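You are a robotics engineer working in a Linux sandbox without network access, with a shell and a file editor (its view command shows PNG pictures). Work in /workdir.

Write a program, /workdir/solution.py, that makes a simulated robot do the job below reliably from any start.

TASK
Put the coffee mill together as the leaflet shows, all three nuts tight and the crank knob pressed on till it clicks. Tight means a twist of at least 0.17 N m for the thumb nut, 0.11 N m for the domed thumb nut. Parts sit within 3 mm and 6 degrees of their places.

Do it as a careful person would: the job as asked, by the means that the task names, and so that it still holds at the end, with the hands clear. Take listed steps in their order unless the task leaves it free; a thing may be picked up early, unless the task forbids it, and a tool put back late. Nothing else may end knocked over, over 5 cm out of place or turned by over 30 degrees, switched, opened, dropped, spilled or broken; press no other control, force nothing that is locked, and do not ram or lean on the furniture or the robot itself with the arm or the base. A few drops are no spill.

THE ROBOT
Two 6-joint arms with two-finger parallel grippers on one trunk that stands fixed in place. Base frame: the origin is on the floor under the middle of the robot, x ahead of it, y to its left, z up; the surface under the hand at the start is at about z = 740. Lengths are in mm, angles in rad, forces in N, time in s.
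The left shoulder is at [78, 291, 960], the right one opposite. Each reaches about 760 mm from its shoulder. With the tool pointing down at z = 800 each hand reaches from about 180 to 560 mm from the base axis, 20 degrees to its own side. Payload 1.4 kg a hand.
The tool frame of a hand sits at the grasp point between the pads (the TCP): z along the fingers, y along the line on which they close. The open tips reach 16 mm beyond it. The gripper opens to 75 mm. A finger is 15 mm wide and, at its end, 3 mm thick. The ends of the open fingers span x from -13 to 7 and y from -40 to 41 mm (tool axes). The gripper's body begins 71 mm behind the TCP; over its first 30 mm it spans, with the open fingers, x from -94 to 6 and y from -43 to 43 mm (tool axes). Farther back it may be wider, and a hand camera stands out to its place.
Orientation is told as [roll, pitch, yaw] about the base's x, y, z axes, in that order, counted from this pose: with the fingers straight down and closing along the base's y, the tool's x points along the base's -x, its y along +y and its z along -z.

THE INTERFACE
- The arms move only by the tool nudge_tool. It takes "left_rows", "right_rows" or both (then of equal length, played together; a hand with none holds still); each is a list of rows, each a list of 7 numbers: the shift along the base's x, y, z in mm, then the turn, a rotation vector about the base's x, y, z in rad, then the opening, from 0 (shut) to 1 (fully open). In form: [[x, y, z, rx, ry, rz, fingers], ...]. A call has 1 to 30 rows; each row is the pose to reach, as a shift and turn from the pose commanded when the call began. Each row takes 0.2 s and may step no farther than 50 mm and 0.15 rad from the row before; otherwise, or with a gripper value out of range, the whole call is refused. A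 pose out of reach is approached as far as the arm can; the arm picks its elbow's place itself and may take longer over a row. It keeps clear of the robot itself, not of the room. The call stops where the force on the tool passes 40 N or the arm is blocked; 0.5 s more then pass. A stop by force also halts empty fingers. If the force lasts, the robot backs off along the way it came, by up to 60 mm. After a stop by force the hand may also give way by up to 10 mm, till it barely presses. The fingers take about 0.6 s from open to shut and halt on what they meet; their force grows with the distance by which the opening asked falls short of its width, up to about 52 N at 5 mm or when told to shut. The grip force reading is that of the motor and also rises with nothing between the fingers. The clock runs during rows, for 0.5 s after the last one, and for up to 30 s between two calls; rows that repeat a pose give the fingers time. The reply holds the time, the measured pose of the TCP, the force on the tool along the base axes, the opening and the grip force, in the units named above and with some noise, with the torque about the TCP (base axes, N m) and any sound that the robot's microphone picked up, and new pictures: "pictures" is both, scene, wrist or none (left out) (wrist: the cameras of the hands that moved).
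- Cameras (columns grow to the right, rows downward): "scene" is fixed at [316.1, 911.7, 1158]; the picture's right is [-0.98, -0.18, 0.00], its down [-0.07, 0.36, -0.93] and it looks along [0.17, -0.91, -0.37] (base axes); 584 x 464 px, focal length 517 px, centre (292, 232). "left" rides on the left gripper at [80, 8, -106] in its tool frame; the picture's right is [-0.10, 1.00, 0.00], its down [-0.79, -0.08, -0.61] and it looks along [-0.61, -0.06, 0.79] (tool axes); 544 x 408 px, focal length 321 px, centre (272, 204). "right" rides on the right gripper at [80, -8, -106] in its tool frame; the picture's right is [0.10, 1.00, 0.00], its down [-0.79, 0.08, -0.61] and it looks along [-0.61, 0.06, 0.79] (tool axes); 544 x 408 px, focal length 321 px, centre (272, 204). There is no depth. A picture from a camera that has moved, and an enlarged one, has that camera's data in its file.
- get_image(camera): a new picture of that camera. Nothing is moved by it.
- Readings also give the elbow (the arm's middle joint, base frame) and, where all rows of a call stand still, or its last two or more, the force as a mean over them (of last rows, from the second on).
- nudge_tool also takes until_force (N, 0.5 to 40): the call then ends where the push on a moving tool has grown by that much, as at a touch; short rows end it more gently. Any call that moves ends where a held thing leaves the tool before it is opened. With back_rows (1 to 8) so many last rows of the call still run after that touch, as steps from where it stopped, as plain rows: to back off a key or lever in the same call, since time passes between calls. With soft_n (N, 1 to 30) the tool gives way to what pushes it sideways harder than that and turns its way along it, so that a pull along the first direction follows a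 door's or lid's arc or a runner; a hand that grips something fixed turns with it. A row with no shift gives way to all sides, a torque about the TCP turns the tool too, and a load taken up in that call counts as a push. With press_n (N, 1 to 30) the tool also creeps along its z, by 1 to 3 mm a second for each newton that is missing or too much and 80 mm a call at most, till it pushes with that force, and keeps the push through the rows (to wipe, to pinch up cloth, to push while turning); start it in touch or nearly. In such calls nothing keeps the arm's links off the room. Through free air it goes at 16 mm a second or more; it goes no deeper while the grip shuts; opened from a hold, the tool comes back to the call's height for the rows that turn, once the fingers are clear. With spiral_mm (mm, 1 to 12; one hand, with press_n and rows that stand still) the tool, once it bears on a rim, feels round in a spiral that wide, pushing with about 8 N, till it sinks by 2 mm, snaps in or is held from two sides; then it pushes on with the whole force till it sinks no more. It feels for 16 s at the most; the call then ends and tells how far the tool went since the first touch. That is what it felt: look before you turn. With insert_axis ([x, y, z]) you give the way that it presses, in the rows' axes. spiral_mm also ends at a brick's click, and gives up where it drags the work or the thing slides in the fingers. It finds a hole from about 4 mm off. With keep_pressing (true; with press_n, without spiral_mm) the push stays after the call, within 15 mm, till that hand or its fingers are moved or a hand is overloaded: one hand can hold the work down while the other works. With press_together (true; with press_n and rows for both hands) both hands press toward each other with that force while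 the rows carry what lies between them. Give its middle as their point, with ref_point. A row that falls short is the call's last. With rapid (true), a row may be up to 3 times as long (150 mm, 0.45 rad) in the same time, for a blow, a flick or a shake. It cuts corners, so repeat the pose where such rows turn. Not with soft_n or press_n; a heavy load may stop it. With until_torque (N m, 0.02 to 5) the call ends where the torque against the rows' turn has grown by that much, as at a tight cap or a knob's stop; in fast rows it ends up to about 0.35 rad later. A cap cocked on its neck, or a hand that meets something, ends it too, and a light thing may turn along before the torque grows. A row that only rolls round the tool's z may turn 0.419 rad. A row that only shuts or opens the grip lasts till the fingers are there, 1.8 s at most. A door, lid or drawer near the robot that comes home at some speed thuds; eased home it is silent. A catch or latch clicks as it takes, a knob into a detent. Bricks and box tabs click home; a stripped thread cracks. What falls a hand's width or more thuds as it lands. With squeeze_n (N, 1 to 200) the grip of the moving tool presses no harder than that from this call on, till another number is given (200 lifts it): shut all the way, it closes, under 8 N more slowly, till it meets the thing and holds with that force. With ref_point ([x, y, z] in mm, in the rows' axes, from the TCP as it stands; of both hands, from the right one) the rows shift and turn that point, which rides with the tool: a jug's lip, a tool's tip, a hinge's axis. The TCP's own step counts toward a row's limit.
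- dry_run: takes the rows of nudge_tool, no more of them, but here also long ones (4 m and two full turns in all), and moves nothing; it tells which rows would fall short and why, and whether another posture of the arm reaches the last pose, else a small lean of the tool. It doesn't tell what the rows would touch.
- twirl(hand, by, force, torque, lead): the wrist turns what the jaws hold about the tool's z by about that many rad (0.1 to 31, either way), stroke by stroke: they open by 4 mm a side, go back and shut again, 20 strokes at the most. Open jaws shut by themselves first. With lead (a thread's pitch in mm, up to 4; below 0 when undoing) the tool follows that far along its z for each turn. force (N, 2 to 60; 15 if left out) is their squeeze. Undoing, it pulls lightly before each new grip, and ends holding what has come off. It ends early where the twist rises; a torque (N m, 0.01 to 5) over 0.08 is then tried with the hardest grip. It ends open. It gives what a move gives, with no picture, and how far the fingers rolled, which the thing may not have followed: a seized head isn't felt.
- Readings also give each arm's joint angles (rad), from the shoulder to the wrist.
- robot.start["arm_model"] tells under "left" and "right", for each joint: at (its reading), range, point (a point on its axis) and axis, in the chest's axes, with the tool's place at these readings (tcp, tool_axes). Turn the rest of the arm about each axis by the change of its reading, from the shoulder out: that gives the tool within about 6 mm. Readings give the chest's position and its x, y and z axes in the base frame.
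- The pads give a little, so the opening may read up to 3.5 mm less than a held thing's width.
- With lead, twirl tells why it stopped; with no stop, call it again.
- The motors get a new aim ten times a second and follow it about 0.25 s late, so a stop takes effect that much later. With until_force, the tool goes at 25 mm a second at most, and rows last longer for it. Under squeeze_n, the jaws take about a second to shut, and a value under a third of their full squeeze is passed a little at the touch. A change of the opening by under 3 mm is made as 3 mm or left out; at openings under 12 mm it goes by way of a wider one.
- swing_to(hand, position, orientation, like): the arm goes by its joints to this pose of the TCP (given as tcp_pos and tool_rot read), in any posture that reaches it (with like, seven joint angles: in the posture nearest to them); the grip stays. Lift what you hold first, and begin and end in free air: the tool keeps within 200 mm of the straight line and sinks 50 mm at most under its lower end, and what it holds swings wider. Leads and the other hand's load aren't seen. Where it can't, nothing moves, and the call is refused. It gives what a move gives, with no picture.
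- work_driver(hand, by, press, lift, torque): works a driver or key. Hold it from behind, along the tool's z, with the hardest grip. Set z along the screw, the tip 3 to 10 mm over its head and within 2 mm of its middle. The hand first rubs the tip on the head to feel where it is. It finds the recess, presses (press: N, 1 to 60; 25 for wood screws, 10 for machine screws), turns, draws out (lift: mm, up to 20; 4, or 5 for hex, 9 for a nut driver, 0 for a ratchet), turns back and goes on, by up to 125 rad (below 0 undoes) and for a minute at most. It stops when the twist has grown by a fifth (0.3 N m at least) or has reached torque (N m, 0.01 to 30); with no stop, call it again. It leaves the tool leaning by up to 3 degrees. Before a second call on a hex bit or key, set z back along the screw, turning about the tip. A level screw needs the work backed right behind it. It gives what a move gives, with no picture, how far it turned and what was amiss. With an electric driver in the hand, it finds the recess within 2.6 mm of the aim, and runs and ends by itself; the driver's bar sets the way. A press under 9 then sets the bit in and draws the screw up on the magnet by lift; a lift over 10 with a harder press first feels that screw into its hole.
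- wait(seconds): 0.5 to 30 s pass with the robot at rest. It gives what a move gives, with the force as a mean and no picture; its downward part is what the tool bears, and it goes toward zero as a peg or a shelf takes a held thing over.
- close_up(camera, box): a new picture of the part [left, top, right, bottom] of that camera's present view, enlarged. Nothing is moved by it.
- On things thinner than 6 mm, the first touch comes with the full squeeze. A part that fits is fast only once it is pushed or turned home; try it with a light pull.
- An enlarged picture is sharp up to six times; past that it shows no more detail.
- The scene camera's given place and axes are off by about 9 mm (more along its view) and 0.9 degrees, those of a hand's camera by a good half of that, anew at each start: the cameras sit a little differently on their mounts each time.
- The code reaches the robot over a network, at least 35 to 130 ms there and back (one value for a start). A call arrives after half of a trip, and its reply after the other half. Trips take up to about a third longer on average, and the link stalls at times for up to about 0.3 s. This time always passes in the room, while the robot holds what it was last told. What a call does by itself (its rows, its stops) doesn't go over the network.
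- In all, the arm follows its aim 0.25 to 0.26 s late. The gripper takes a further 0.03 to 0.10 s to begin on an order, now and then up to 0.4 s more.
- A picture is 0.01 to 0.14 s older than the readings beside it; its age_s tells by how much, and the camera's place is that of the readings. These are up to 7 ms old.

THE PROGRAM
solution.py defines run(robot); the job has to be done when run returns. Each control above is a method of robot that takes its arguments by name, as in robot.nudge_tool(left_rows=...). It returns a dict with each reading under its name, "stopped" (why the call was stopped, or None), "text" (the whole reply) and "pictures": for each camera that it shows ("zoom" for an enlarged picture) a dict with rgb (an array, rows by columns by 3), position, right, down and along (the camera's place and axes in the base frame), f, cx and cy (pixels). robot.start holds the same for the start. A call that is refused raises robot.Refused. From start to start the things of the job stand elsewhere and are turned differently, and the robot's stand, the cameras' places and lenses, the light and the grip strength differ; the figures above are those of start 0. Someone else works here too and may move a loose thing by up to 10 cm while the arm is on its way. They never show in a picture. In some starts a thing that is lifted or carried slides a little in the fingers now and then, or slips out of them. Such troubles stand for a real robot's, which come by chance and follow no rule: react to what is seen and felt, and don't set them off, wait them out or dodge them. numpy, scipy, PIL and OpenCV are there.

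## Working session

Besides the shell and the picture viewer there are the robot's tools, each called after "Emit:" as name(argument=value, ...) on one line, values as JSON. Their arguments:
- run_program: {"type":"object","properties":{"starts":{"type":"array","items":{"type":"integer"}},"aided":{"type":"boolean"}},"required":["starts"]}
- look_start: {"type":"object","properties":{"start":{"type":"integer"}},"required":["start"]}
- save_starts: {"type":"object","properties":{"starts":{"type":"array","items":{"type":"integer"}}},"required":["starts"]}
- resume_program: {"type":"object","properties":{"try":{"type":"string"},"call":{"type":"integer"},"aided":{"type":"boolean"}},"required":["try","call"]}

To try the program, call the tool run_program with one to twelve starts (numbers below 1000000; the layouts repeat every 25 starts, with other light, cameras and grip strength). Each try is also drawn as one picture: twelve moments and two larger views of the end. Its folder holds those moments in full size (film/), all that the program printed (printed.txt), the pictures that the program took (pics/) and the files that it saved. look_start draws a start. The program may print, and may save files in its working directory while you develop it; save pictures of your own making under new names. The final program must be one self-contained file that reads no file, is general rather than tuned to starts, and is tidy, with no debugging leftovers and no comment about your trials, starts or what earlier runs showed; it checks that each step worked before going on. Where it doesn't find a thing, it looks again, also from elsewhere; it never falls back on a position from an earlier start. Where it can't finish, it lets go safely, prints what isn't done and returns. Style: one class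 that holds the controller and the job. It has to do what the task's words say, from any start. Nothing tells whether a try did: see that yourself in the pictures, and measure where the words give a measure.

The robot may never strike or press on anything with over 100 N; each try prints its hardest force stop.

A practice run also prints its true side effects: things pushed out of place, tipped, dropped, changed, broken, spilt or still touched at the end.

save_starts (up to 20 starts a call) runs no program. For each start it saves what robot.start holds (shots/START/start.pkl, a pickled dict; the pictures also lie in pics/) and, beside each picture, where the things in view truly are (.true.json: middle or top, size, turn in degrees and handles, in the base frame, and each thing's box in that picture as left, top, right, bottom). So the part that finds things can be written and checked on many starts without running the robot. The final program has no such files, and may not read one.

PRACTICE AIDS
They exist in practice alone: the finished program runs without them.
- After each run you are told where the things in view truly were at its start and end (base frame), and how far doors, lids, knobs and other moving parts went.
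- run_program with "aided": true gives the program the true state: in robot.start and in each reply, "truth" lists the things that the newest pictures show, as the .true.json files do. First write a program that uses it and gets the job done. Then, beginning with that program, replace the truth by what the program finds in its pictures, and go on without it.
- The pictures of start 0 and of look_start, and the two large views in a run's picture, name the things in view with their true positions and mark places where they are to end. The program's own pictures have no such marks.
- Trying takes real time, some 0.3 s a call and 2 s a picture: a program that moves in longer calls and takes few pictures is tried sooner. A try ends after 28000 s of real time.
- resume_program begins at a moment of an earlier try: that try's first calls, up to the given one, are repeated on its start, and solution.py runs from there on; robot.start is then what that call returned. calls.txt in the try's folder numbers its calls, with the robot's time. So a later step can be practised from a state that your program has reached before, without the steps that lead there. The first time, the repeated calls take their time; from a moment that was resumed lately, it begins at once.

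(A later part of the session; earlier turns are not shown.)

```bash
cd /workdir; ls -la . src exp tools; wc -l src/* exp/*
```

```text
.:
total 112
drwxr-xr-x 11 agent agent  4096 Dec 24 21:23 .
drwxr-xr-x 22 root  root   4096 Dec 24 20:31 ..
drwxr-xr-x  2 agent agent  4096 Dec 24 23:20 exp
drwxr-xr-x  2 agent agent  4096 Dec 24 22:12 old
drwxr-xr-x  2 agent agent  4096 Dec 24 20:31 pics
drwxr-xr-x 37 agent agent  4096 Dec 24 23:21 runs
drwxr-xr-x 27 agent agent  4096 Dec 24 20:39 shots
-rw-r--r--  1 agent agent 59655 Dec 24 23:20 solution.py
drwxr-xr-x  2 agent agent  4096 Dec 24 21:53 src
drwxr-xr-x  3 agent agent  4096 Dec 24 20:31 start0
drwxr-xr-x  3 agent agent  4096 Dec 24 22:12 tools
drwxr-xr-x  2 agent agent  4096 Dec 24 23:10 viz

exp:
total 116
drwxr-xr-x  2 agent agent 4096 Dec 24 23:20 .
drwxr-xr-x 11 agent agent 4096 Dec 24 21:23 ..
-rw-r--r--  1 agent agent 1214 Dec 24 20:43 e1.py
-rw-r--r--  1 agent agent  899 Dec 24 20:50 e2.py
-rw-r--r--  1 agent agent  924 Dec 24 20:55 e3.py
-rw-r--r--  1 agent agent  908 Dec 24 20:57 e4.py
-rw-r--r--  1 agent agent 1653 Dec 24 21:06 e5.py
-rw-r--r--  1 agent agent 1671 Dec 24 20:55 jc.py
-rw-r--r--  1 agent agent 2307 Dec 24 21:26 p1.py
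-rw-r--r--  1 agent agent 1411 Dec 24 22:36 p10.py
-rw-r--r--  1 agent agent 1848 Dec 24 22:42 p11.py
-rw-r--r--  1 agent agent 1404 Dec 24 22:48 p12.py
-rw-r--r--  1 agent agent  471 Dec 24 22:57 p13.py
-rw-r--r--  1 agent agent  677 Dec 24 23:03 p14.py
-rw-r--r--  1 agent agent  658 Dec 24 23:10 p15.py
-rw-r--r--  1 agent agent 1316 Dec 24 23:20 p16.py
-rw-r--r--  1 agent agent 1033 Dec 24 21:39 p2.py
-rw-r--r--  1 agent agent  643 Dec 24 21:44 p3.py
-rw-r--r--  1 agent agent  810 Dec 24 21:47 p4.py
-rw-r--r--  1 agent agent  927 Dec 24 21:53 p5.py
-rw-r--r--  1 agent agent 1256 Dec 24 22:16 p6.py
-rw-r--r--  1 agent agent 1282 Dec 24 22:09 p7.py
-rw-r--r--  1 agent agent  867 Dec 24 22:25 p8.py
-rw-r--r--  1 agent agent 1542 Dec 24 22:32 p9.py
-rw-r--r--  1 agent agent 8827 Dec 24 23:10 ph.py
-rw-r--r--  1 agent agent 4469 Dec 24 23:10 slide.py

src:
total 64
drwxr-xr-x  2 agent agent  4096 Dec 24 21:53 .
drwxr-xr-x 11 agent agent  4096 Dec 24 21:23 ..
-rw-r--r--  1 agent agent  8999 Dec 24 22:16 a_geom.py
-rw-r--r--  1 agent agent  5777 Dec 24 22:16 b_arm.py
-rw-r--r--  1 agent agent 10841 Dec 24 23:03 c_vis.py
-rw-r--r--  1 agent agent 10868 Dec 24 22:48 d_core.py
-rw-r--r--  1 agent agent  3046 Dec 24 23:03 dev.py
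-rw-r--r--  1 agent agent  5512 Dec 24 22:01 e_plan.py

tools:
total 56
drwxr-xr-x  3 agent agent 4096 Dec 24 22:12 .
drwxr-xr-x 11 agent agent 4096 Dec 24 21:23 ..
drwxr-xr-x  2 agent agent 4096 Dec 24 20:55 __pycache__
-rwxr-xr-x  1 agent agent  102 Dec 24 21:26 b.sh
-rw-r--r--  1 agent agent 2286 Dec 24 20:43 devbase.py
-rw-r--r--  1 agent agent 2546 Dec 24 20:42 kin.py
-rwxr-xr-x  1 agent agent   70 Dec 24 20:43 mk.sh
-rw-r--r--  1 agent agent  793 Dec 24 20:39 mont.py
-rw-r--r--  1 agent agent 1259 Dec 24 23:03 off.py
-rw-r--r--  1 agent agent  980 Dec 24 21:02 plot.py
-rw-r--r--  1 agent agent 1023 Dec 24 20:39 tab.py
-rw-r--r--  1 agent agent 9632 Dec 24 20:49 vis.py
  234 src/a_geom.py
  125 src/b_arm.py
  215 src/c_vis.py
  199 src/d_core.py
   44 src/dev.py
  105 src/e_plan.py
   20 exp/e1.py
   17 exp/e2.py
   19 exp/e3.py
   18 exp/e4.py
   25 exp/e5.py
   31 exp/jc.py
   35 exp/p1.py
   21 exp/p10.py
   26 exp/p11.py
   21 exp/p12.py
    6 exp/p13.py
    8 exp/p14.py
    9 exp/p15.py
   16 exp/p16.py
   15 exp/p2.py
   10 exp/p3.py
   12 exp/p4.py
   15 exp/p5.py
   12 exp/p6.py
   13 exp/p7.py
   10 exp/p8.py
   23 exp/p9.py
  123 exp/ph.py
   74 exp/slide.py
 1501 total
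```

```bash
cd /workdir; cat src/a_geom.py src/b_arm.py
```

```text
"""Put the coffee mill together.

The parts are found by fitting their outlines to the hand cameras' pictures, and the same
pictures calibrate the arms.  Lengths are in mm, angles in rad, poses are 4 x 4 matrices.
"""
import functools
import itertools
import math
from types import SimpleNamespace as Record

import cv2
import numpy as np
from scipy.spatial import ConvexHull, cKDTree
from scipy.spatial.transform import Rotation

TABLE = 740.0
DEG = math.pi / 180


# ---------------------------------------------------------------- poses

def shift(x=0.0, y=0.0, z=0.0):
    pose = np.eye(4)
    pose[:3, 3] = x, y, z
    return pose


def turn(axis, angle):
    """A turn about the x, y or z axis (0, 1 or 2)."""
    i, j = (axis + 1) % 3, (axis + 2) % 3
    pose = np.eye(4)
    pose[i, i] = pose[j, j] = math.cos(angle)
    pose[j, i] = math.sin(angle)
    pose[i, j] = -pose[j, i]
    return pose


def placed(position, rotation):
    pose = shift(*position)
    pose[:3, :3] = rotation
    return pose


def standing(x, y, z, yaw=0.0):
    return shift(x, y, z) @ turn(2, yaw)


def inverse(pose):
    return placed(-pose[:3, :3].T @ pose[:3, 3], pose[:3, :3].T)


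def carry(pose, points):
    return np.asarray(points, float) @ pose[:3, :3].T + pose[:3, 3]


def displaced(pose, twist):
    """The pose after a shift and a turn about its own origin, both in the outer axes."""
    rotation = cv2.Rodrigues(np.array(twist[3:], float))[0]
    return placed(pose[:3, 3] + twist[:3], rotation @ pose[:3, :3])


def twist_between(start, end):
    rotation = Rotation.from_matrix(end[:3, :3] @ start[:3, :3].T).as_rotvec()
    return np.r_[end[:3, 3] - start[:3, 3], rotation]


def raised(pose, height):
    return shift(z=height) @ pose


def yaw_of(pose):
    return math.atan2(pose[1, 0] - pose[0, 1], pose[0, 0] + pose[1, 1])


def lean_of(pose):
    return math.acos(np.clip(pose[2, 2], -1, 1))


def upright(pose):
    return standing(*pose[:3, 3], yaw_of(pose))


def wrapped(angle, period=2 * math.pi):
    return (angle + period / 2) % period - period / 2


def length(vector):
    return float(np.linalg.norm(vector))


def both_axes(rotation):
    """Turns twists, where the rotation turns vectors."""
    return np.kron(np.eye(2), rotation)


def pointing(yaw=0.0, pitch=0.0, roll=0.0):
    """A hand's orientation: fingers down at zero, swung away from the camera by pitch."""
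    return turn(2, yaw) @ turn(1, -pitch) @ turn(0, roll) @ turn(1, math.pi)


# ---------------------------------------------------------------- solids

def box(x0, x1, y0, y1, z0, z1):
    return Record(round=False, low=np.array([x0, y0, z0], float), high=np.array([x1, y1, z1], float))


def lathe(profile, frame=np.eye(4), rims=None):
    """A solid of revolution from (radius, z) pairs; rims names those that are sharp edges."""
    r, z = np.array(profile, float).T
    return Record(round=True, r=r, z=z, frame=frame, rims=range(len(r)) if rims is None else rims)


def disc(radius, z0, z1, x=0.0, y=0.0):
    return lathe([(radius, z0), (radius, z1)], shift(x, y))


def inside(solid, points, margin):
    if not solid.round:
        return ((points > solid.low - margin) & (points < solid.high + margin)).all(-1)
    local = carry(inverse(solid.frame), points)
    z = local[..., 2]
    near = np.hypot(local[..., 0], local[..., 1]) < np.interp(z, solid.z, solid.r) + margin
    return near & (z > solid.z[0] - margin) & (z < solid.z[-1] + margin)


def filled(shape, points, margin=-0.15):
    result = np.zeros(points.shape[:-1], bool)
    for solid in shape.solids:
        result |= inside(solid, points, margin)
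    for hole in shape.holes:
        result &= ~inside(hole, points, -margin)
    return result


def segment(a, b, step):
    """Points along a straight edge, and its direction at each."""
    size = length(b - a)
    count = round(size / step)
    share = (np.arange(count) + 0.5) / max(count, 1)
    return a + (b - a) * share[:, None], np.tile((b - a) / max(size, 1e-9), (count, 1))


def circle(radius, z, step):
    angle = np.linspace(0, 2 * math.pi, max(12, int(2 * math.pi * radius / step)), endpoint=False)
    cos, sin = np.cos(angle), np.sin(angle)
    return np.c_[radius * cos, radius * sin, np.full(len(angle), z)], np.c_[-sin, cos, 0 * cos]


def solid_edges(solid, eye, step):
    """The sharp edges of a solid and, if an eye is given, its contours as seen from there."""
    if not solid.round:
        corners = [np.array(c) for c in itertools.product(*zip(solid.low, solid.high))]
        return [segment(a, b, step) for a, b in itertools.combinations(corners, 2) if (a != b).sum() == 1]
    r, z = solid.r, solid.z
    found = [circle(r[i], z[i], step) for i in solid.rims]
    if eye is not None:
        eye = carry(inverse(solid.frame), eye)
        for i in np.flatnonzero(np.diff(z) > 0.5):
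            cos = (r[i] + (r[i + 1] - r[i]) / (z[i + 1] - z[i]) * (eye[2] - z[i])) / (length(eye[:2]) + 1e-6)
            for side in (-1, 1) if abs(cos) < 1 else ():
                angle = math.atan2(eye[1], eye[0]) + side * math.acos(cos)
                out = np.array([math.cos(angle), math.sin(angle)])
                found.append(segment(np.r_[out * r[i], z[i]], np.r_[out * r[i + 1], z[i + 1]], step))
    return [(carry(solid.frame, p), d @ solid.frame[:3, :3].T) for p, d in found]


def shape_edges(shape, eye, step):
    found = [e for s in shape.solids for e in solid_edges(s, eye, step)]
    found += [e for s in shape.holes for e in solid_edges(s, None, step)]
    return np.concatenate([e[0] for e in found]), np.concatenate([e[1] for e in found])


def solid_skin(solid, step):
    """Points all over the surface of a solid."""
    def spread(a, b):
        return np.linspace(a, b, 2 + int(np.linalg.norm(np.subtract(b, a)) / step))
    if not solid.round:
        grid = np.stack(np.meshgrid(*map(spread, solid.low, solid.high)), -1).reshape(-1, 3)
        return grid[~inside(solid, grid, -0.01)]
    profile = np.c_[np.r_[0, solid.r, 0], np.r_[solid.z[0], solid.z, solid.z[-1]]]
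    rings = [circle(r, z, step)[0] for a, b in zip(profile, profile[1:]) for r, z in spread(a, b)[1:]]
    return carry(solid.frame, np.concatenate(rings))


def make_shape(solids, holes=(), step=4.0):
    shape = Record(solids=list(solids), holes=list(holes))
    skin = np.concatenate([solid_skin(s, step) for s in shape.solids + shape.holes])
    shape.skin = skin[filled(shape, skin, 0.05)]
    shape.low, shape.high = shape.skin.min(0), shape.skin.max(0)
    shape.middle = (shape.low + shape.high) / 2
    shape.reach = np.linalg.norm(shape.skin - shape.middle, axis=1).max() + 1
    shape.radius = np.linalg.norm(shape.skin[:, :2], axis=1).max()
    return shape


# ---------------------------------------------------------------- the mill's parts

STUDS = [(52.5, 52.5), (-52.5, -52.5)]
FRONTWARD = shift(z=23) @ turn(0, math.pi / 2)
CRANK_ARM = 84.5
SHAPES = {
    'case': make_shape(
        [box(-73, 73, -73, 73, 0.2, 8.8), box(-65, 65, -65, 65, 8.8, 89)]
        + [disc(2.9, 89, 107.5, *stud) for stud in STUDS],
        [box(-30.4, 30.4, -65, 32, 8.8, 51), disc(22.5, 77, 89), disc(5.7, 58, 77)], step=5),
    'drawer': make_shape(
        [box(-29, 29, -33, 62, 0.3, 39.5), box(-35, 35, -40, -33, 0.3, 46.3),
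         lathe([(3.7, 40), (3.7, 53.5)], FRONTWARD), lathe([(8.5, 53.5), (8.5, 61.7)], FRONTWARD)],
        [box(-25, 25, -33, 58.5, 4, 39.5)]),
    'ring': make_shape([disc(21.9, 0.3, 23.7)], [lathe([(14.4, 0.3), (14.4, 20.8), (17.5, 23.7)])]),
    'spindle': make_shape(
        [disc(4.9, 0.3, 17), lathe([(13.7, 17), (7.5, 37.3)]), disc(4.9, 37.3, 102.5),
         box(-3.4, 3.4, -3.4, 3.4, 102.5, 113.2), disc(3, 113.2, 129.6)], step=3),
    'hopper': make_shape(
        [box(-63, 63, -63, 63, 0.2, 3.5), lathe([(26, 3.5), (38.3, 31), (38.4, 40.2)], rims=[0, 2])],
        [lathe([(21.7, 0.2), (35.2, 31), (35.3, 40.2)], rims=[0, 2])]
        + [disc(3.6, 0.2, 3.5, *stud) for stud in STUDS]),
    'nut': make_shape([disc(7.9, 0.3, 12.4), disc(11, 12.4, 23.7)], [disc(3.2, 0.3, 23.7)], step=3),
    'lid': make_shape([disc(30, 0.3, 5.6), disc(39.5, 5.6, 9.2), disc(10.9, 9.2, 22)], [disc(5.5, 0.3, 22)]),
    'bush': make_shape([disc(9, 0.5, 9.5)], [disc(5.55, 0.5, 9.5)], step=3),
    'wheel': make_shape([disc(18, 0.5, 7.5)], [disc(5.55, 0.5, 7.5)]),
    'crank': make_shape(
        [disc(10.8, 0.3, 10), box(8, 79, -5.5, 5.5, 0.3, 6), disc(8.9, 0.3, 6.3, CRANK_ARM),
         disc(3.9, 6.3, 20.8, CRANK_ARM)], [box(-3.8, 3.8, -3.8, 3.8, 0.3, 10)], step=3),
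    'washer': make_shape([disc(10, 0.5, 2.5)], [disc(3.55, 0.5, 2.5)], step=3),
    'dome': make_shape(
        [disc(12, 0.3, 14.4), lathe([(9.4, 14.4), (8.2, 18.5), (5, 22), (0.1, 23)], rims=[0])], step=3),
    'knob': make_shape(
        [lathe([(9.1, 0.3), (8.5, 7), (13.7, 14), (15.3, 20), (14.6, 26), (10.9, 31), (7.6, 33.2)],
               rims=[0, 6])], step=3),
    'block': make_shape([box(-25, 25, -76, 24, 0.3, 25), box(-3.5, 3.5, -67, -37, 25, 33)]),
}


# ---------------------------------------------------------------- the arms

AXES = [2, 1, 1, 1, 0, 2]
LINKS = [shift(20, 0, 0), shift(0, 0, 264), shift(245, 0, 60), shift(0, 0, -74), np.eye(4),
         shift(-44, 0, -166.3) @ turn(1, math.pi)]
LOWEST = np.array([-2.5, -1.536, -1.536, -3.107, -1.536, -2.06])
HIGHEST = np.array([2.5, 2.059, 1.483, -0.035, 1.536, 2.06])
# How far a joint's aim must lead it, forward and backward, before friction lets it follow.
LEAD_UP = np.array([6, 13, 12.5, 9, 9.3, 6.6]) * 1e-3
LEAD_DOWN = np.array([6.3, 21, 14, 10, 6.6, 6]) * 1e-3
# Backlash between a joint's reading and its link; gravity takes up most of it in the middle joints.
PLAY = np.array([4, 0, 1, 1, 3, 2]) * 1e-3
# An arm's calibration: shift and tilt of its foot, zero of each joint, place of the camera.
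CALIBRATION_MEAN = np.r_[0, 0, 0, 0, -0.015, np.zeros(12)]
CALIBRATION_SPREAD = np.r_[[6] * 3, [0.012] * 2, [0.03] * 6, [4.5] * 3, [0.005] * 3]


def joint_frames(foot, angles):
    """The frame of each joint, and last that of the tool."""
    frames = [foot]
    for axis, angle, link in zip(AXES, angles, LINKS):
        frames.append(frames[-1] @ turn(axis, angle) @ link)
    return frames


def joint_angles(foot, tool):
    """The angles that put the tool at this pose, and how far they stay inside their range."""
    wrist = inverse(foot) @ tool @ inverse(LINKS[5])
    x, y, z = wrist[:3, 3]
    swing = math.atan2(y, x)
    r = turn(2, -swing) @ wrist
    pitch = math.atan2(r[0, 2], r[2, 2])
    out, up = math.hypot(x, y) - 20 + 74 * math.sin(pitch), z + 74 * math.cos(pitch)
    upper, fore, span = 264, math.hypot(245, 60), math.hypot(out, up)
    cos = (span ** 2 - upper ** 2 - fore ** 2) / (2 * upper * fore)
    bend = math.acos(max(-1, min(1, cos)))
    shoulder = math.atan2(out, up) - math.atan2(fore * math.sin(bend), upper + fore * math.cos(bend))
    elbow = bend - math.atan2(245, 60)
    angles = np.array([swing, shoulder, elbow, pitch - shoulder - elbow,
                       -math.asin(max(-1, min(1, r[1, 2]))), math.atan2(r[1, 0], r[1, 1])])
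    room = min((angles - LOWEST).min(), (HIGHEST - angles).min(), (bend - 0.3) / 2)
    return angles, room


def joint_effects(frames, point):
    """The twist of a point on the hand for a turn of each joint, as columns."""
    axes = np.array([f[:3, axis] for f, axis in zip(frames, AXES)])
    pivots = np.array([f[:3, 3] for f in frames[:6]])
    return np.r_[np.cross(axes, point - pivots).T, axes.T]


def rigid_effects(pivot, axes, point):
    """The twist of a point for shifts along, and turns about, axes through a pivot, as columns."""
    return np.block([[axes, np.cross(axes.T, point - pivot).T], [np.zeros((3, 3)), axes]])


def joint_leads(angles, way):
    """How far each aim must lead its joint; the shoulder's friction grows with the arm's reach."""
    reach = joint_frames(np.eye(4), angles)[4][:2, 3]
    return np.where(way > 0, LEAD_UP, -LEAD_DOWN) * np.r_[1, np.clip(length(reach) / 325, 0.75, 1.5), np.ones(4)]


def true_foot(arm):
    return displaced(arm.foot, np.r_[arm.calibration[:5], 0])


def camera_mount(arm):
    return displaced(arm.mount, arm.calibration[11:])


def link_angles(arm, readings, push):
    return readings + arm.calibration[5:11] - PLAY * push


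def body_distance(points):
    """The least distance from the points to the robot's platform and the feet of its arms."""
    x, y, z = points[:, 0], np.abs(points[:, 1]), points[:, 2]
    platform = np.linalg.norm(np.maximum([x - 160, y - 430, z - 838], 0), axis=0)
    foot = np.linalg.norm(np.maximum([np.hypot(x - 60, y - 300) - 55, z - 973], 0), axis=0)
    return min(platform.min(), foot.min())


@functools.lru_cache(maxsize=None)
def hand_hulls(opening):
    """The hand as convex pieces in the tool frame: corner points and face planes of each."""
    def slab(x0, x1, y0, y1, z0, z1):
        return list(itertools.product((x0, x1), (y0, y1), (z0, z1)))
    # Sections of a finger: z, far edge, and thickness at the near and at the far edge.
    sections = [(15.5, -4.5, 2.3, 2.3), (-12.7, -28, 7.5, 5), (-36, -50, 17, 8), (-49, -94, 23, 12),
                (-57, -94, 23, 23)]
    pieces = []
    for side in (-1, 1):
        for pair in zip(sections, sections[1:]):
            pieces.append([(x, side * (opening / 2 + w), z) for z, far, near_w, far_w in pair
                           for x, w in ((8, 0), (8, near_w), (far, 0), (far, far_w))])
    pieces += [slab(-96, 8, -44, 44, -90, -57), slab(-94, -10, -35, 35, -200, -90),
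               slab(-10, 99, -24, 24, -126, -88)]
    return [Record(corners=np.array(p, float), planes=np.unique(ConvexHull(p).equations.round(5), axis=0))
            for p in pieces]


def hull_distance(hulls, points):
    """The least distance, or a little less, from the pieces to any of the points."""
    least = 60.0
    for hull in hulls:
        low, high = hull.corners.min(0) - least, hull.corners.max(0) + least
        near = points[((points > low - 1) & (points < high + 1)).all(1)]
        if len(near):
            least = min(least, max(0.0, (near @ hull.planes[:, :3].T + hull.planes[:, 3]).max(1).min()))
    return least


def behind_hulls(hulls, points, eye, margin):
    """Which of the points one of the pieces hides from the eye."""
    hidden = np.zeros(len(points), bool)
    for hull in hulls:
        at_point = points @ hull.planes[:, :3].T + hull.planes[:, 3] - margin
        rate = hull.planes[:, :3] @ eye + hull.planes[:, 3] - margin - at_point
        crossing = -at_point / np.where(np.abs(rate) < 1e-9, 1e-9, rate)
        enter = np.where(rate < 0, crossing, 0).max(1)
        leave = np.where(rate >= 0, crossing, 1).min(1)
        hidden |= np.maximum(enter, 0) < np.minimum(leave, 1)
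    return hidden
```

```bash
cd /workdir; cat src/c_vis.py
```

```text
# ---------------------------------------------------------------- pictures

MARCH = np.r_[0.6, 1.2, 2, np.arange(3, 230, 2.5)]
FINGER_WIRE = np.array([(7.7, 2, 15.3), (7.7, 7.4, -12.7), (7.9, 22.4, -49.2), (8, 0, 15),
                        (-5.5, 0, 13.3), (-45.6, 1.8, -33.4)])


def make_view(picture, camera, tool, opening):
    """A hand camera's picture, with the poses of the camera and of the hand that hides part of it."""
    rgb = np.asarray(picture['rgb'])
    image = cv2.GaussianBlur(np.sqrt(rgb.astype(np.float32) * 255 + 400), (0, 0), 0.7)
    return Record(rgb=rgb, image=image, f=picture['f'], centre=np.array([picture['cx'], picture['cy']]),
                  size=np.array(rgb.shape[1::-1]), camera=camera, tool=tool, opening=opening,
                  hulls=hand_hulls(round(opening))[:-1], field=None)


def project(view, points):
    local = carry(inverse(view.camera), points)
    return local[..., :2] / np.maximum(local[..., 2:], 1) * view.f + view.centre


def sight_lines(view, pixels):
    flat = (np.asarray(pixels, float) - view.centre) / view.f
    return np.concatenate([flat, np.ones(flat.shape[:-1] + (1,))], -1) @ view.camera[:3, :3].T


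def on_level(view, pixels, z):
    lines = sight_lines(view, pixels)
    return view.camera[:3, 3] + lines * ((z - view.camera[2, 3]) / np.minimum(lines[..., 2:], -1e-3))


def sample(image, pixels):
    pixels = np.atleast_2d(pixels - 0.5).astype(np.float32)
    return cv2.remap(image, pixels[..., 0], pixels[..., 1], cv2.INTER_LINEAR, borderMode=cv2.BORDER_REPLICATE)


def behind_shape(shape, pose, points, eye):
    back = inverse(pose)
    points = carry(back, points)
    lines = carry(back, eye) - points
    lines /= np.linalg.norm(lines, axis=1)[:, None]
    along = ((shape.middle - points) * lines).sum(1)
    miss = np.linalg.norm(points + lines * along[:, None] - shape.middle, axis=1)
    hidden = (miss < shape.reach) & (along > -shape.reach)
    if hidden.any():
        steps = np.maximum(along[hidden] - shape.reach, 0)[:, None] + MARCH[MARCH < 2 * shape.reach]
        hidden[hidden] = filled(shape, points[hidden, None] + lines[hidden, None] * steps[..., None]).any(1)
    return hidden


def in_sight(view, points, blockers):
    """Which points show in the picture, past the hand and the (shape, pose) pairs."""
    pixels = project(view, points)
    seen = ((pixels > 3) & (pixels < view.size - 3)).all(1)
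    eye, back = view.camera[:3, 3], inverse(view.tool)
    seen[seen] = ~behind_hulls(view.hulls, carry(back, points[seen]), carry(back, eye), 0.7)
    for shape, pose in blockers:
        seen[seen] = ~behind_shape(shape, pose, points[seen], eye)
    return seen


def edge_normals(view, points, directions):
    """Where edge points lie in the picture, the edges' normals there, and the pixels per mm along them."""
    pixels = project(view, points)
    along = (project(view, points + 0.05 * directions) - pixels) / 0.05
    stretch = np.linalg.norm(along, axis=1) + 1e-9
    return pixels, np.c_[-along[:, 1], along[:, 0]] / stretch[:, None], stretch


def alone(shape):
    return [(shape, np.eye(4))]


def outline(view, body, pose, others=(), spacing=4.0):
    """The edge points that should show of a body, a list of (shape, pose within the body) pairs."""
    eye = view.camera[:3, 3]
    parts = [(shape, pose @ place) for shape, place in body]
    scale = view.f / min(length(carry(place, shape.middle) - eye) for shape, place in parts)
    points, directions = [], []
    for shape, place in parts:
        local = shape_edges(shape, carry(inverse(place), eye), spacing / scale)
        points.append(carry(place, local[0]))
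        directions.append(local[1] @ place[:3, :3].T)
    points = np.concatenate(points)
    pixels, normals, stretch = edge_normals(view, points, np.concatenate(directions))
    seen = stretch > 0.2 * scale
    seen[seen] = in_sight(view, points[seen], [*parts, *others])
    return Record(points=points[seen], pixels=pixels[seen], normals=normals[seen], scale=scale)


def edges_across(view, pixels, normals, width):
    """The three strongest edges within `width` pixels along each normal: offsets and strengths."""
    steps = np.arange(-width - 2, width + 3)
    line = pixels[:, None] + normals[:, None] * steps[:, None]
    aside = np.c_[normals[:, 1], -normals[:, 0]][:, None]
    profile = sum(sample(view.image, line + k * aside) for k in (-1.5, 0, 1.5)) / 3
    slope = np.linalg.norm(profile[:, 2:] - profile[:, :-2], axis=2) / 2
    before, here, after = slope[:, :-2], slope[:, 1:-1], slope[:, 2:]
    strength = np.where((here > before) & (here >= after), here, 0)
    offset = steps[2:-2] + 0.5 * (before - after) / np.minimum(before - 2 * here + after, -1e-6) * (strength > 0)
    best = np.argsort(-strength, 1)[:, :3]
    return np.take_along_axis(offset, best, 1), np.take_along_axis(strength, best, 1)


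def pixel_effects(view, points, pixels, normals, origin):
    """How far each edge point moves along its normal for a twist about the origin."""
    depth = carry(inverse(view.camera), points)[:, 2:]
    slant = -((pixels - view.centre) / view.f * normals).sum(1)
    push = np.c_[normals, slant] * view.f / depth @ view.camera[:3, :3].T
    return np.c_[push, np.cross(points - origin, push)]


def match_edges(effects, offsets, strengths, stiffness, pull, width, blur):
    """The twist that best lays the edge points on edges, against a spring that holds the prior."""
    twist = np.zeros(effects.shape[1])
    rows = np.arange(len(effects))
    for spread in np.geomspace(max(width * 0.6, blur), max(width * 0.25, blur), 7):
        miss = offsets - (effects @ twist)[:, None]
        fitness = np.clip((strengths - 1) / 8, 0, 1) ** 0.7 / (1 + (miss / spread) ** 2) ** 2
        best = fitness.argmax(1)
        weight = fitness[rows, best] / (2 * blur) ** 2
        information = effects.T @ (effects * weight[:, None])
        twist = np.linalg.solve(information + stiffness, effects.T @ (weight * offsets[rows, best]) + pull)
    hits = (np.abs(offsets - (effects @ twist)[:, None]) < 1.6 * blur) & (strengths > 2)
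    return twist, information, hits.any(1)


def refine(view, body, pose, spread, others=(), widths=(3, 1.5, 0.8), prior=None):
    """Fit a body's pose to the picture, searching the given widths (mm) in turn.

    spread is the doubt, in the prior pose's own axes, of its three shifts and three turns.
    """
    prior = pose if prior is None else prior
    axes = both_axes(prior[:3, :3])
    stiffness = axes @ np.diag(np.array(spread, float) ** -2) @ axes.T
    for width in widths:
        edge = outline(view, body, pose, others)
        if len(edge.points) < 10:
            return Record(pose=pose, support=0.0, count=0, information=np.zeros((6, 6)))
        width, blur = max(2, round(width * edge.scale)), max(0.75, 0.22 * edge.scale)
        effects = pixel_effects(view, edge.points, edge.pixels, edge.normals, pose[:3, 3])
        twist, information, hits = match_edges(effects, *edges_across(view, edge.pixels, edge.normals, width),
                                               stiffness, stiffness @ twist_between(pose, prior), width, blur)
        pose = displaced(pose, twist)
    return Record(pose=pose, support=hits.mean(), count=len(hits), information=information)


def edge_field(image, blur):
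    """Edge direction at each pixel as a double angle, of length near one at any clear edge."""
    dx, dy = cv2.Sobel(image, cv2.CV_32F, 1, 0) / 8, cv2.Sobel(image, cv2.CV_32F, 0, 1) / 8
    cos, sin = (dx * dx - dy * dy).sum(2), (2 * dx * dy).sum(2)
    return cv2.GaussianBlur(np.dstack([cos, sin]) / (np.hypot(cos, sin) + 12)[..., None], (0, 0), blur)


def doubled(normals):
    return np.c_[normals[:, 0] ** 2 - normals[:, 1] ** 2, 2 * normals[:, 0] * normals[:, 1]]


def seek(view, body, pose, radius, others=()):
    """Slide a body across the line of sight, by up to `radius` mm, to where it best meets edges."""
    edge = outline(view, body, pose, others)
    if len(edge.points) < 10:
        return pose
    if view.field is None:
        view.field = edge_field(view.image, max(1.2, 0.4 * edge.scale))
    reach = int(radius * edge.scale) + 1
    field = np.pad(view.field, ((reach, reach), (reach, reach), (0, 0)))
    score = np.zeros((2 * reach + 1, 2 * reach + 1), np.float32)
    for (u, v), direction in zip(edge.pixels.astype(int), doubled(edge.normals).astype(np.float32)):
        score += field[v:v + 2 * reach + 1, u:u + 2 * reach + 1] @ direction
    step = np.array(cv2.minMaxLoc(score)[3]) - reach
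    depth = carry(inverse(view.camera), edge.points)[:, 2].mean()
    return shift(*view.camera[:3, :2] @ step * depth / view.f) @ pose


def finger_edges(opening, camera_y):
    """Points on the fingers' edges that the hand's own camera sees, with their directions."""
    found = []
    for side in (-1, 1):
        wire = FINGER_WIRE * (1, side, 1) + (0, side * opening / 2, 0)
        runs = [(0, 1), (1, 2)] + [(3, 4), (4, 5)] * int(side * camera_y < opening / 2 - 6)
        found += [segment(0.93 * wire[a] + 0.07 * wire[b], 0.13 * wire[a] + 0.87 * wire[b], 1.5) for a, b in runs]
    return np.concatenate([f[0] for f in found]), np.concatenate([f[1] for f in found])


def fit_mount(views, mount):
    """Where the camera sits on the hand, from pictures of its fingers at several openings."""
    wires = [finger_edges(view.opening, mount[1, 3]) for view in views]
    grid = np.stack(np.meshgrid(*[np.arange(-14, 14.1, 1.0)] * 3), -1).reshape(-1, 3)
    score = -(grid ** 2).sum(1) / 100
    for view, (points, directions) in zip(views, wires):
        view.camera = mount
        normals = edge_normals(view, points[::2], directions[::2])[1]
        seen = sample(edge_field(view.image, 1.2), project(view, points[::2] - grid[:, None]))
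        score += (seen * doubled(normals)).sum((1, 2))
    twist = np.r_[grid[score.argmax()], 0, 0, 0]
    stiffness = np.diag(CALIBRATION_SPREAD[11:] ** -2)
    for width in (4, 3, 2, 2):
        parts = []
        for view, (points, directions) in zip(views, wires):
            view.camera = displaced(mount, twist)
            pixels, normals, _ = edge_normals(view, points, directions)
            parts.append((-pixel_effects(view, points, pixels, normals, view.camera[:3, 3]),
                          *edges_across(view, pixels, normals, width)))
        step, information, hits = match_edges(*map(np.concatenate, zip(*parts)), stiffness, -stiffness @ twist,
                                              width, 0.75)
        twist = twist + step
    return Record(twist=twist, information=information, support=hits.mean())


def loosened(information, spread):
    """The information that is left of a fit when errors of this size come on top."""
    return np.linalg.solve(np.eye(6) + information @ np.diag(np.square(spread)), information)
```

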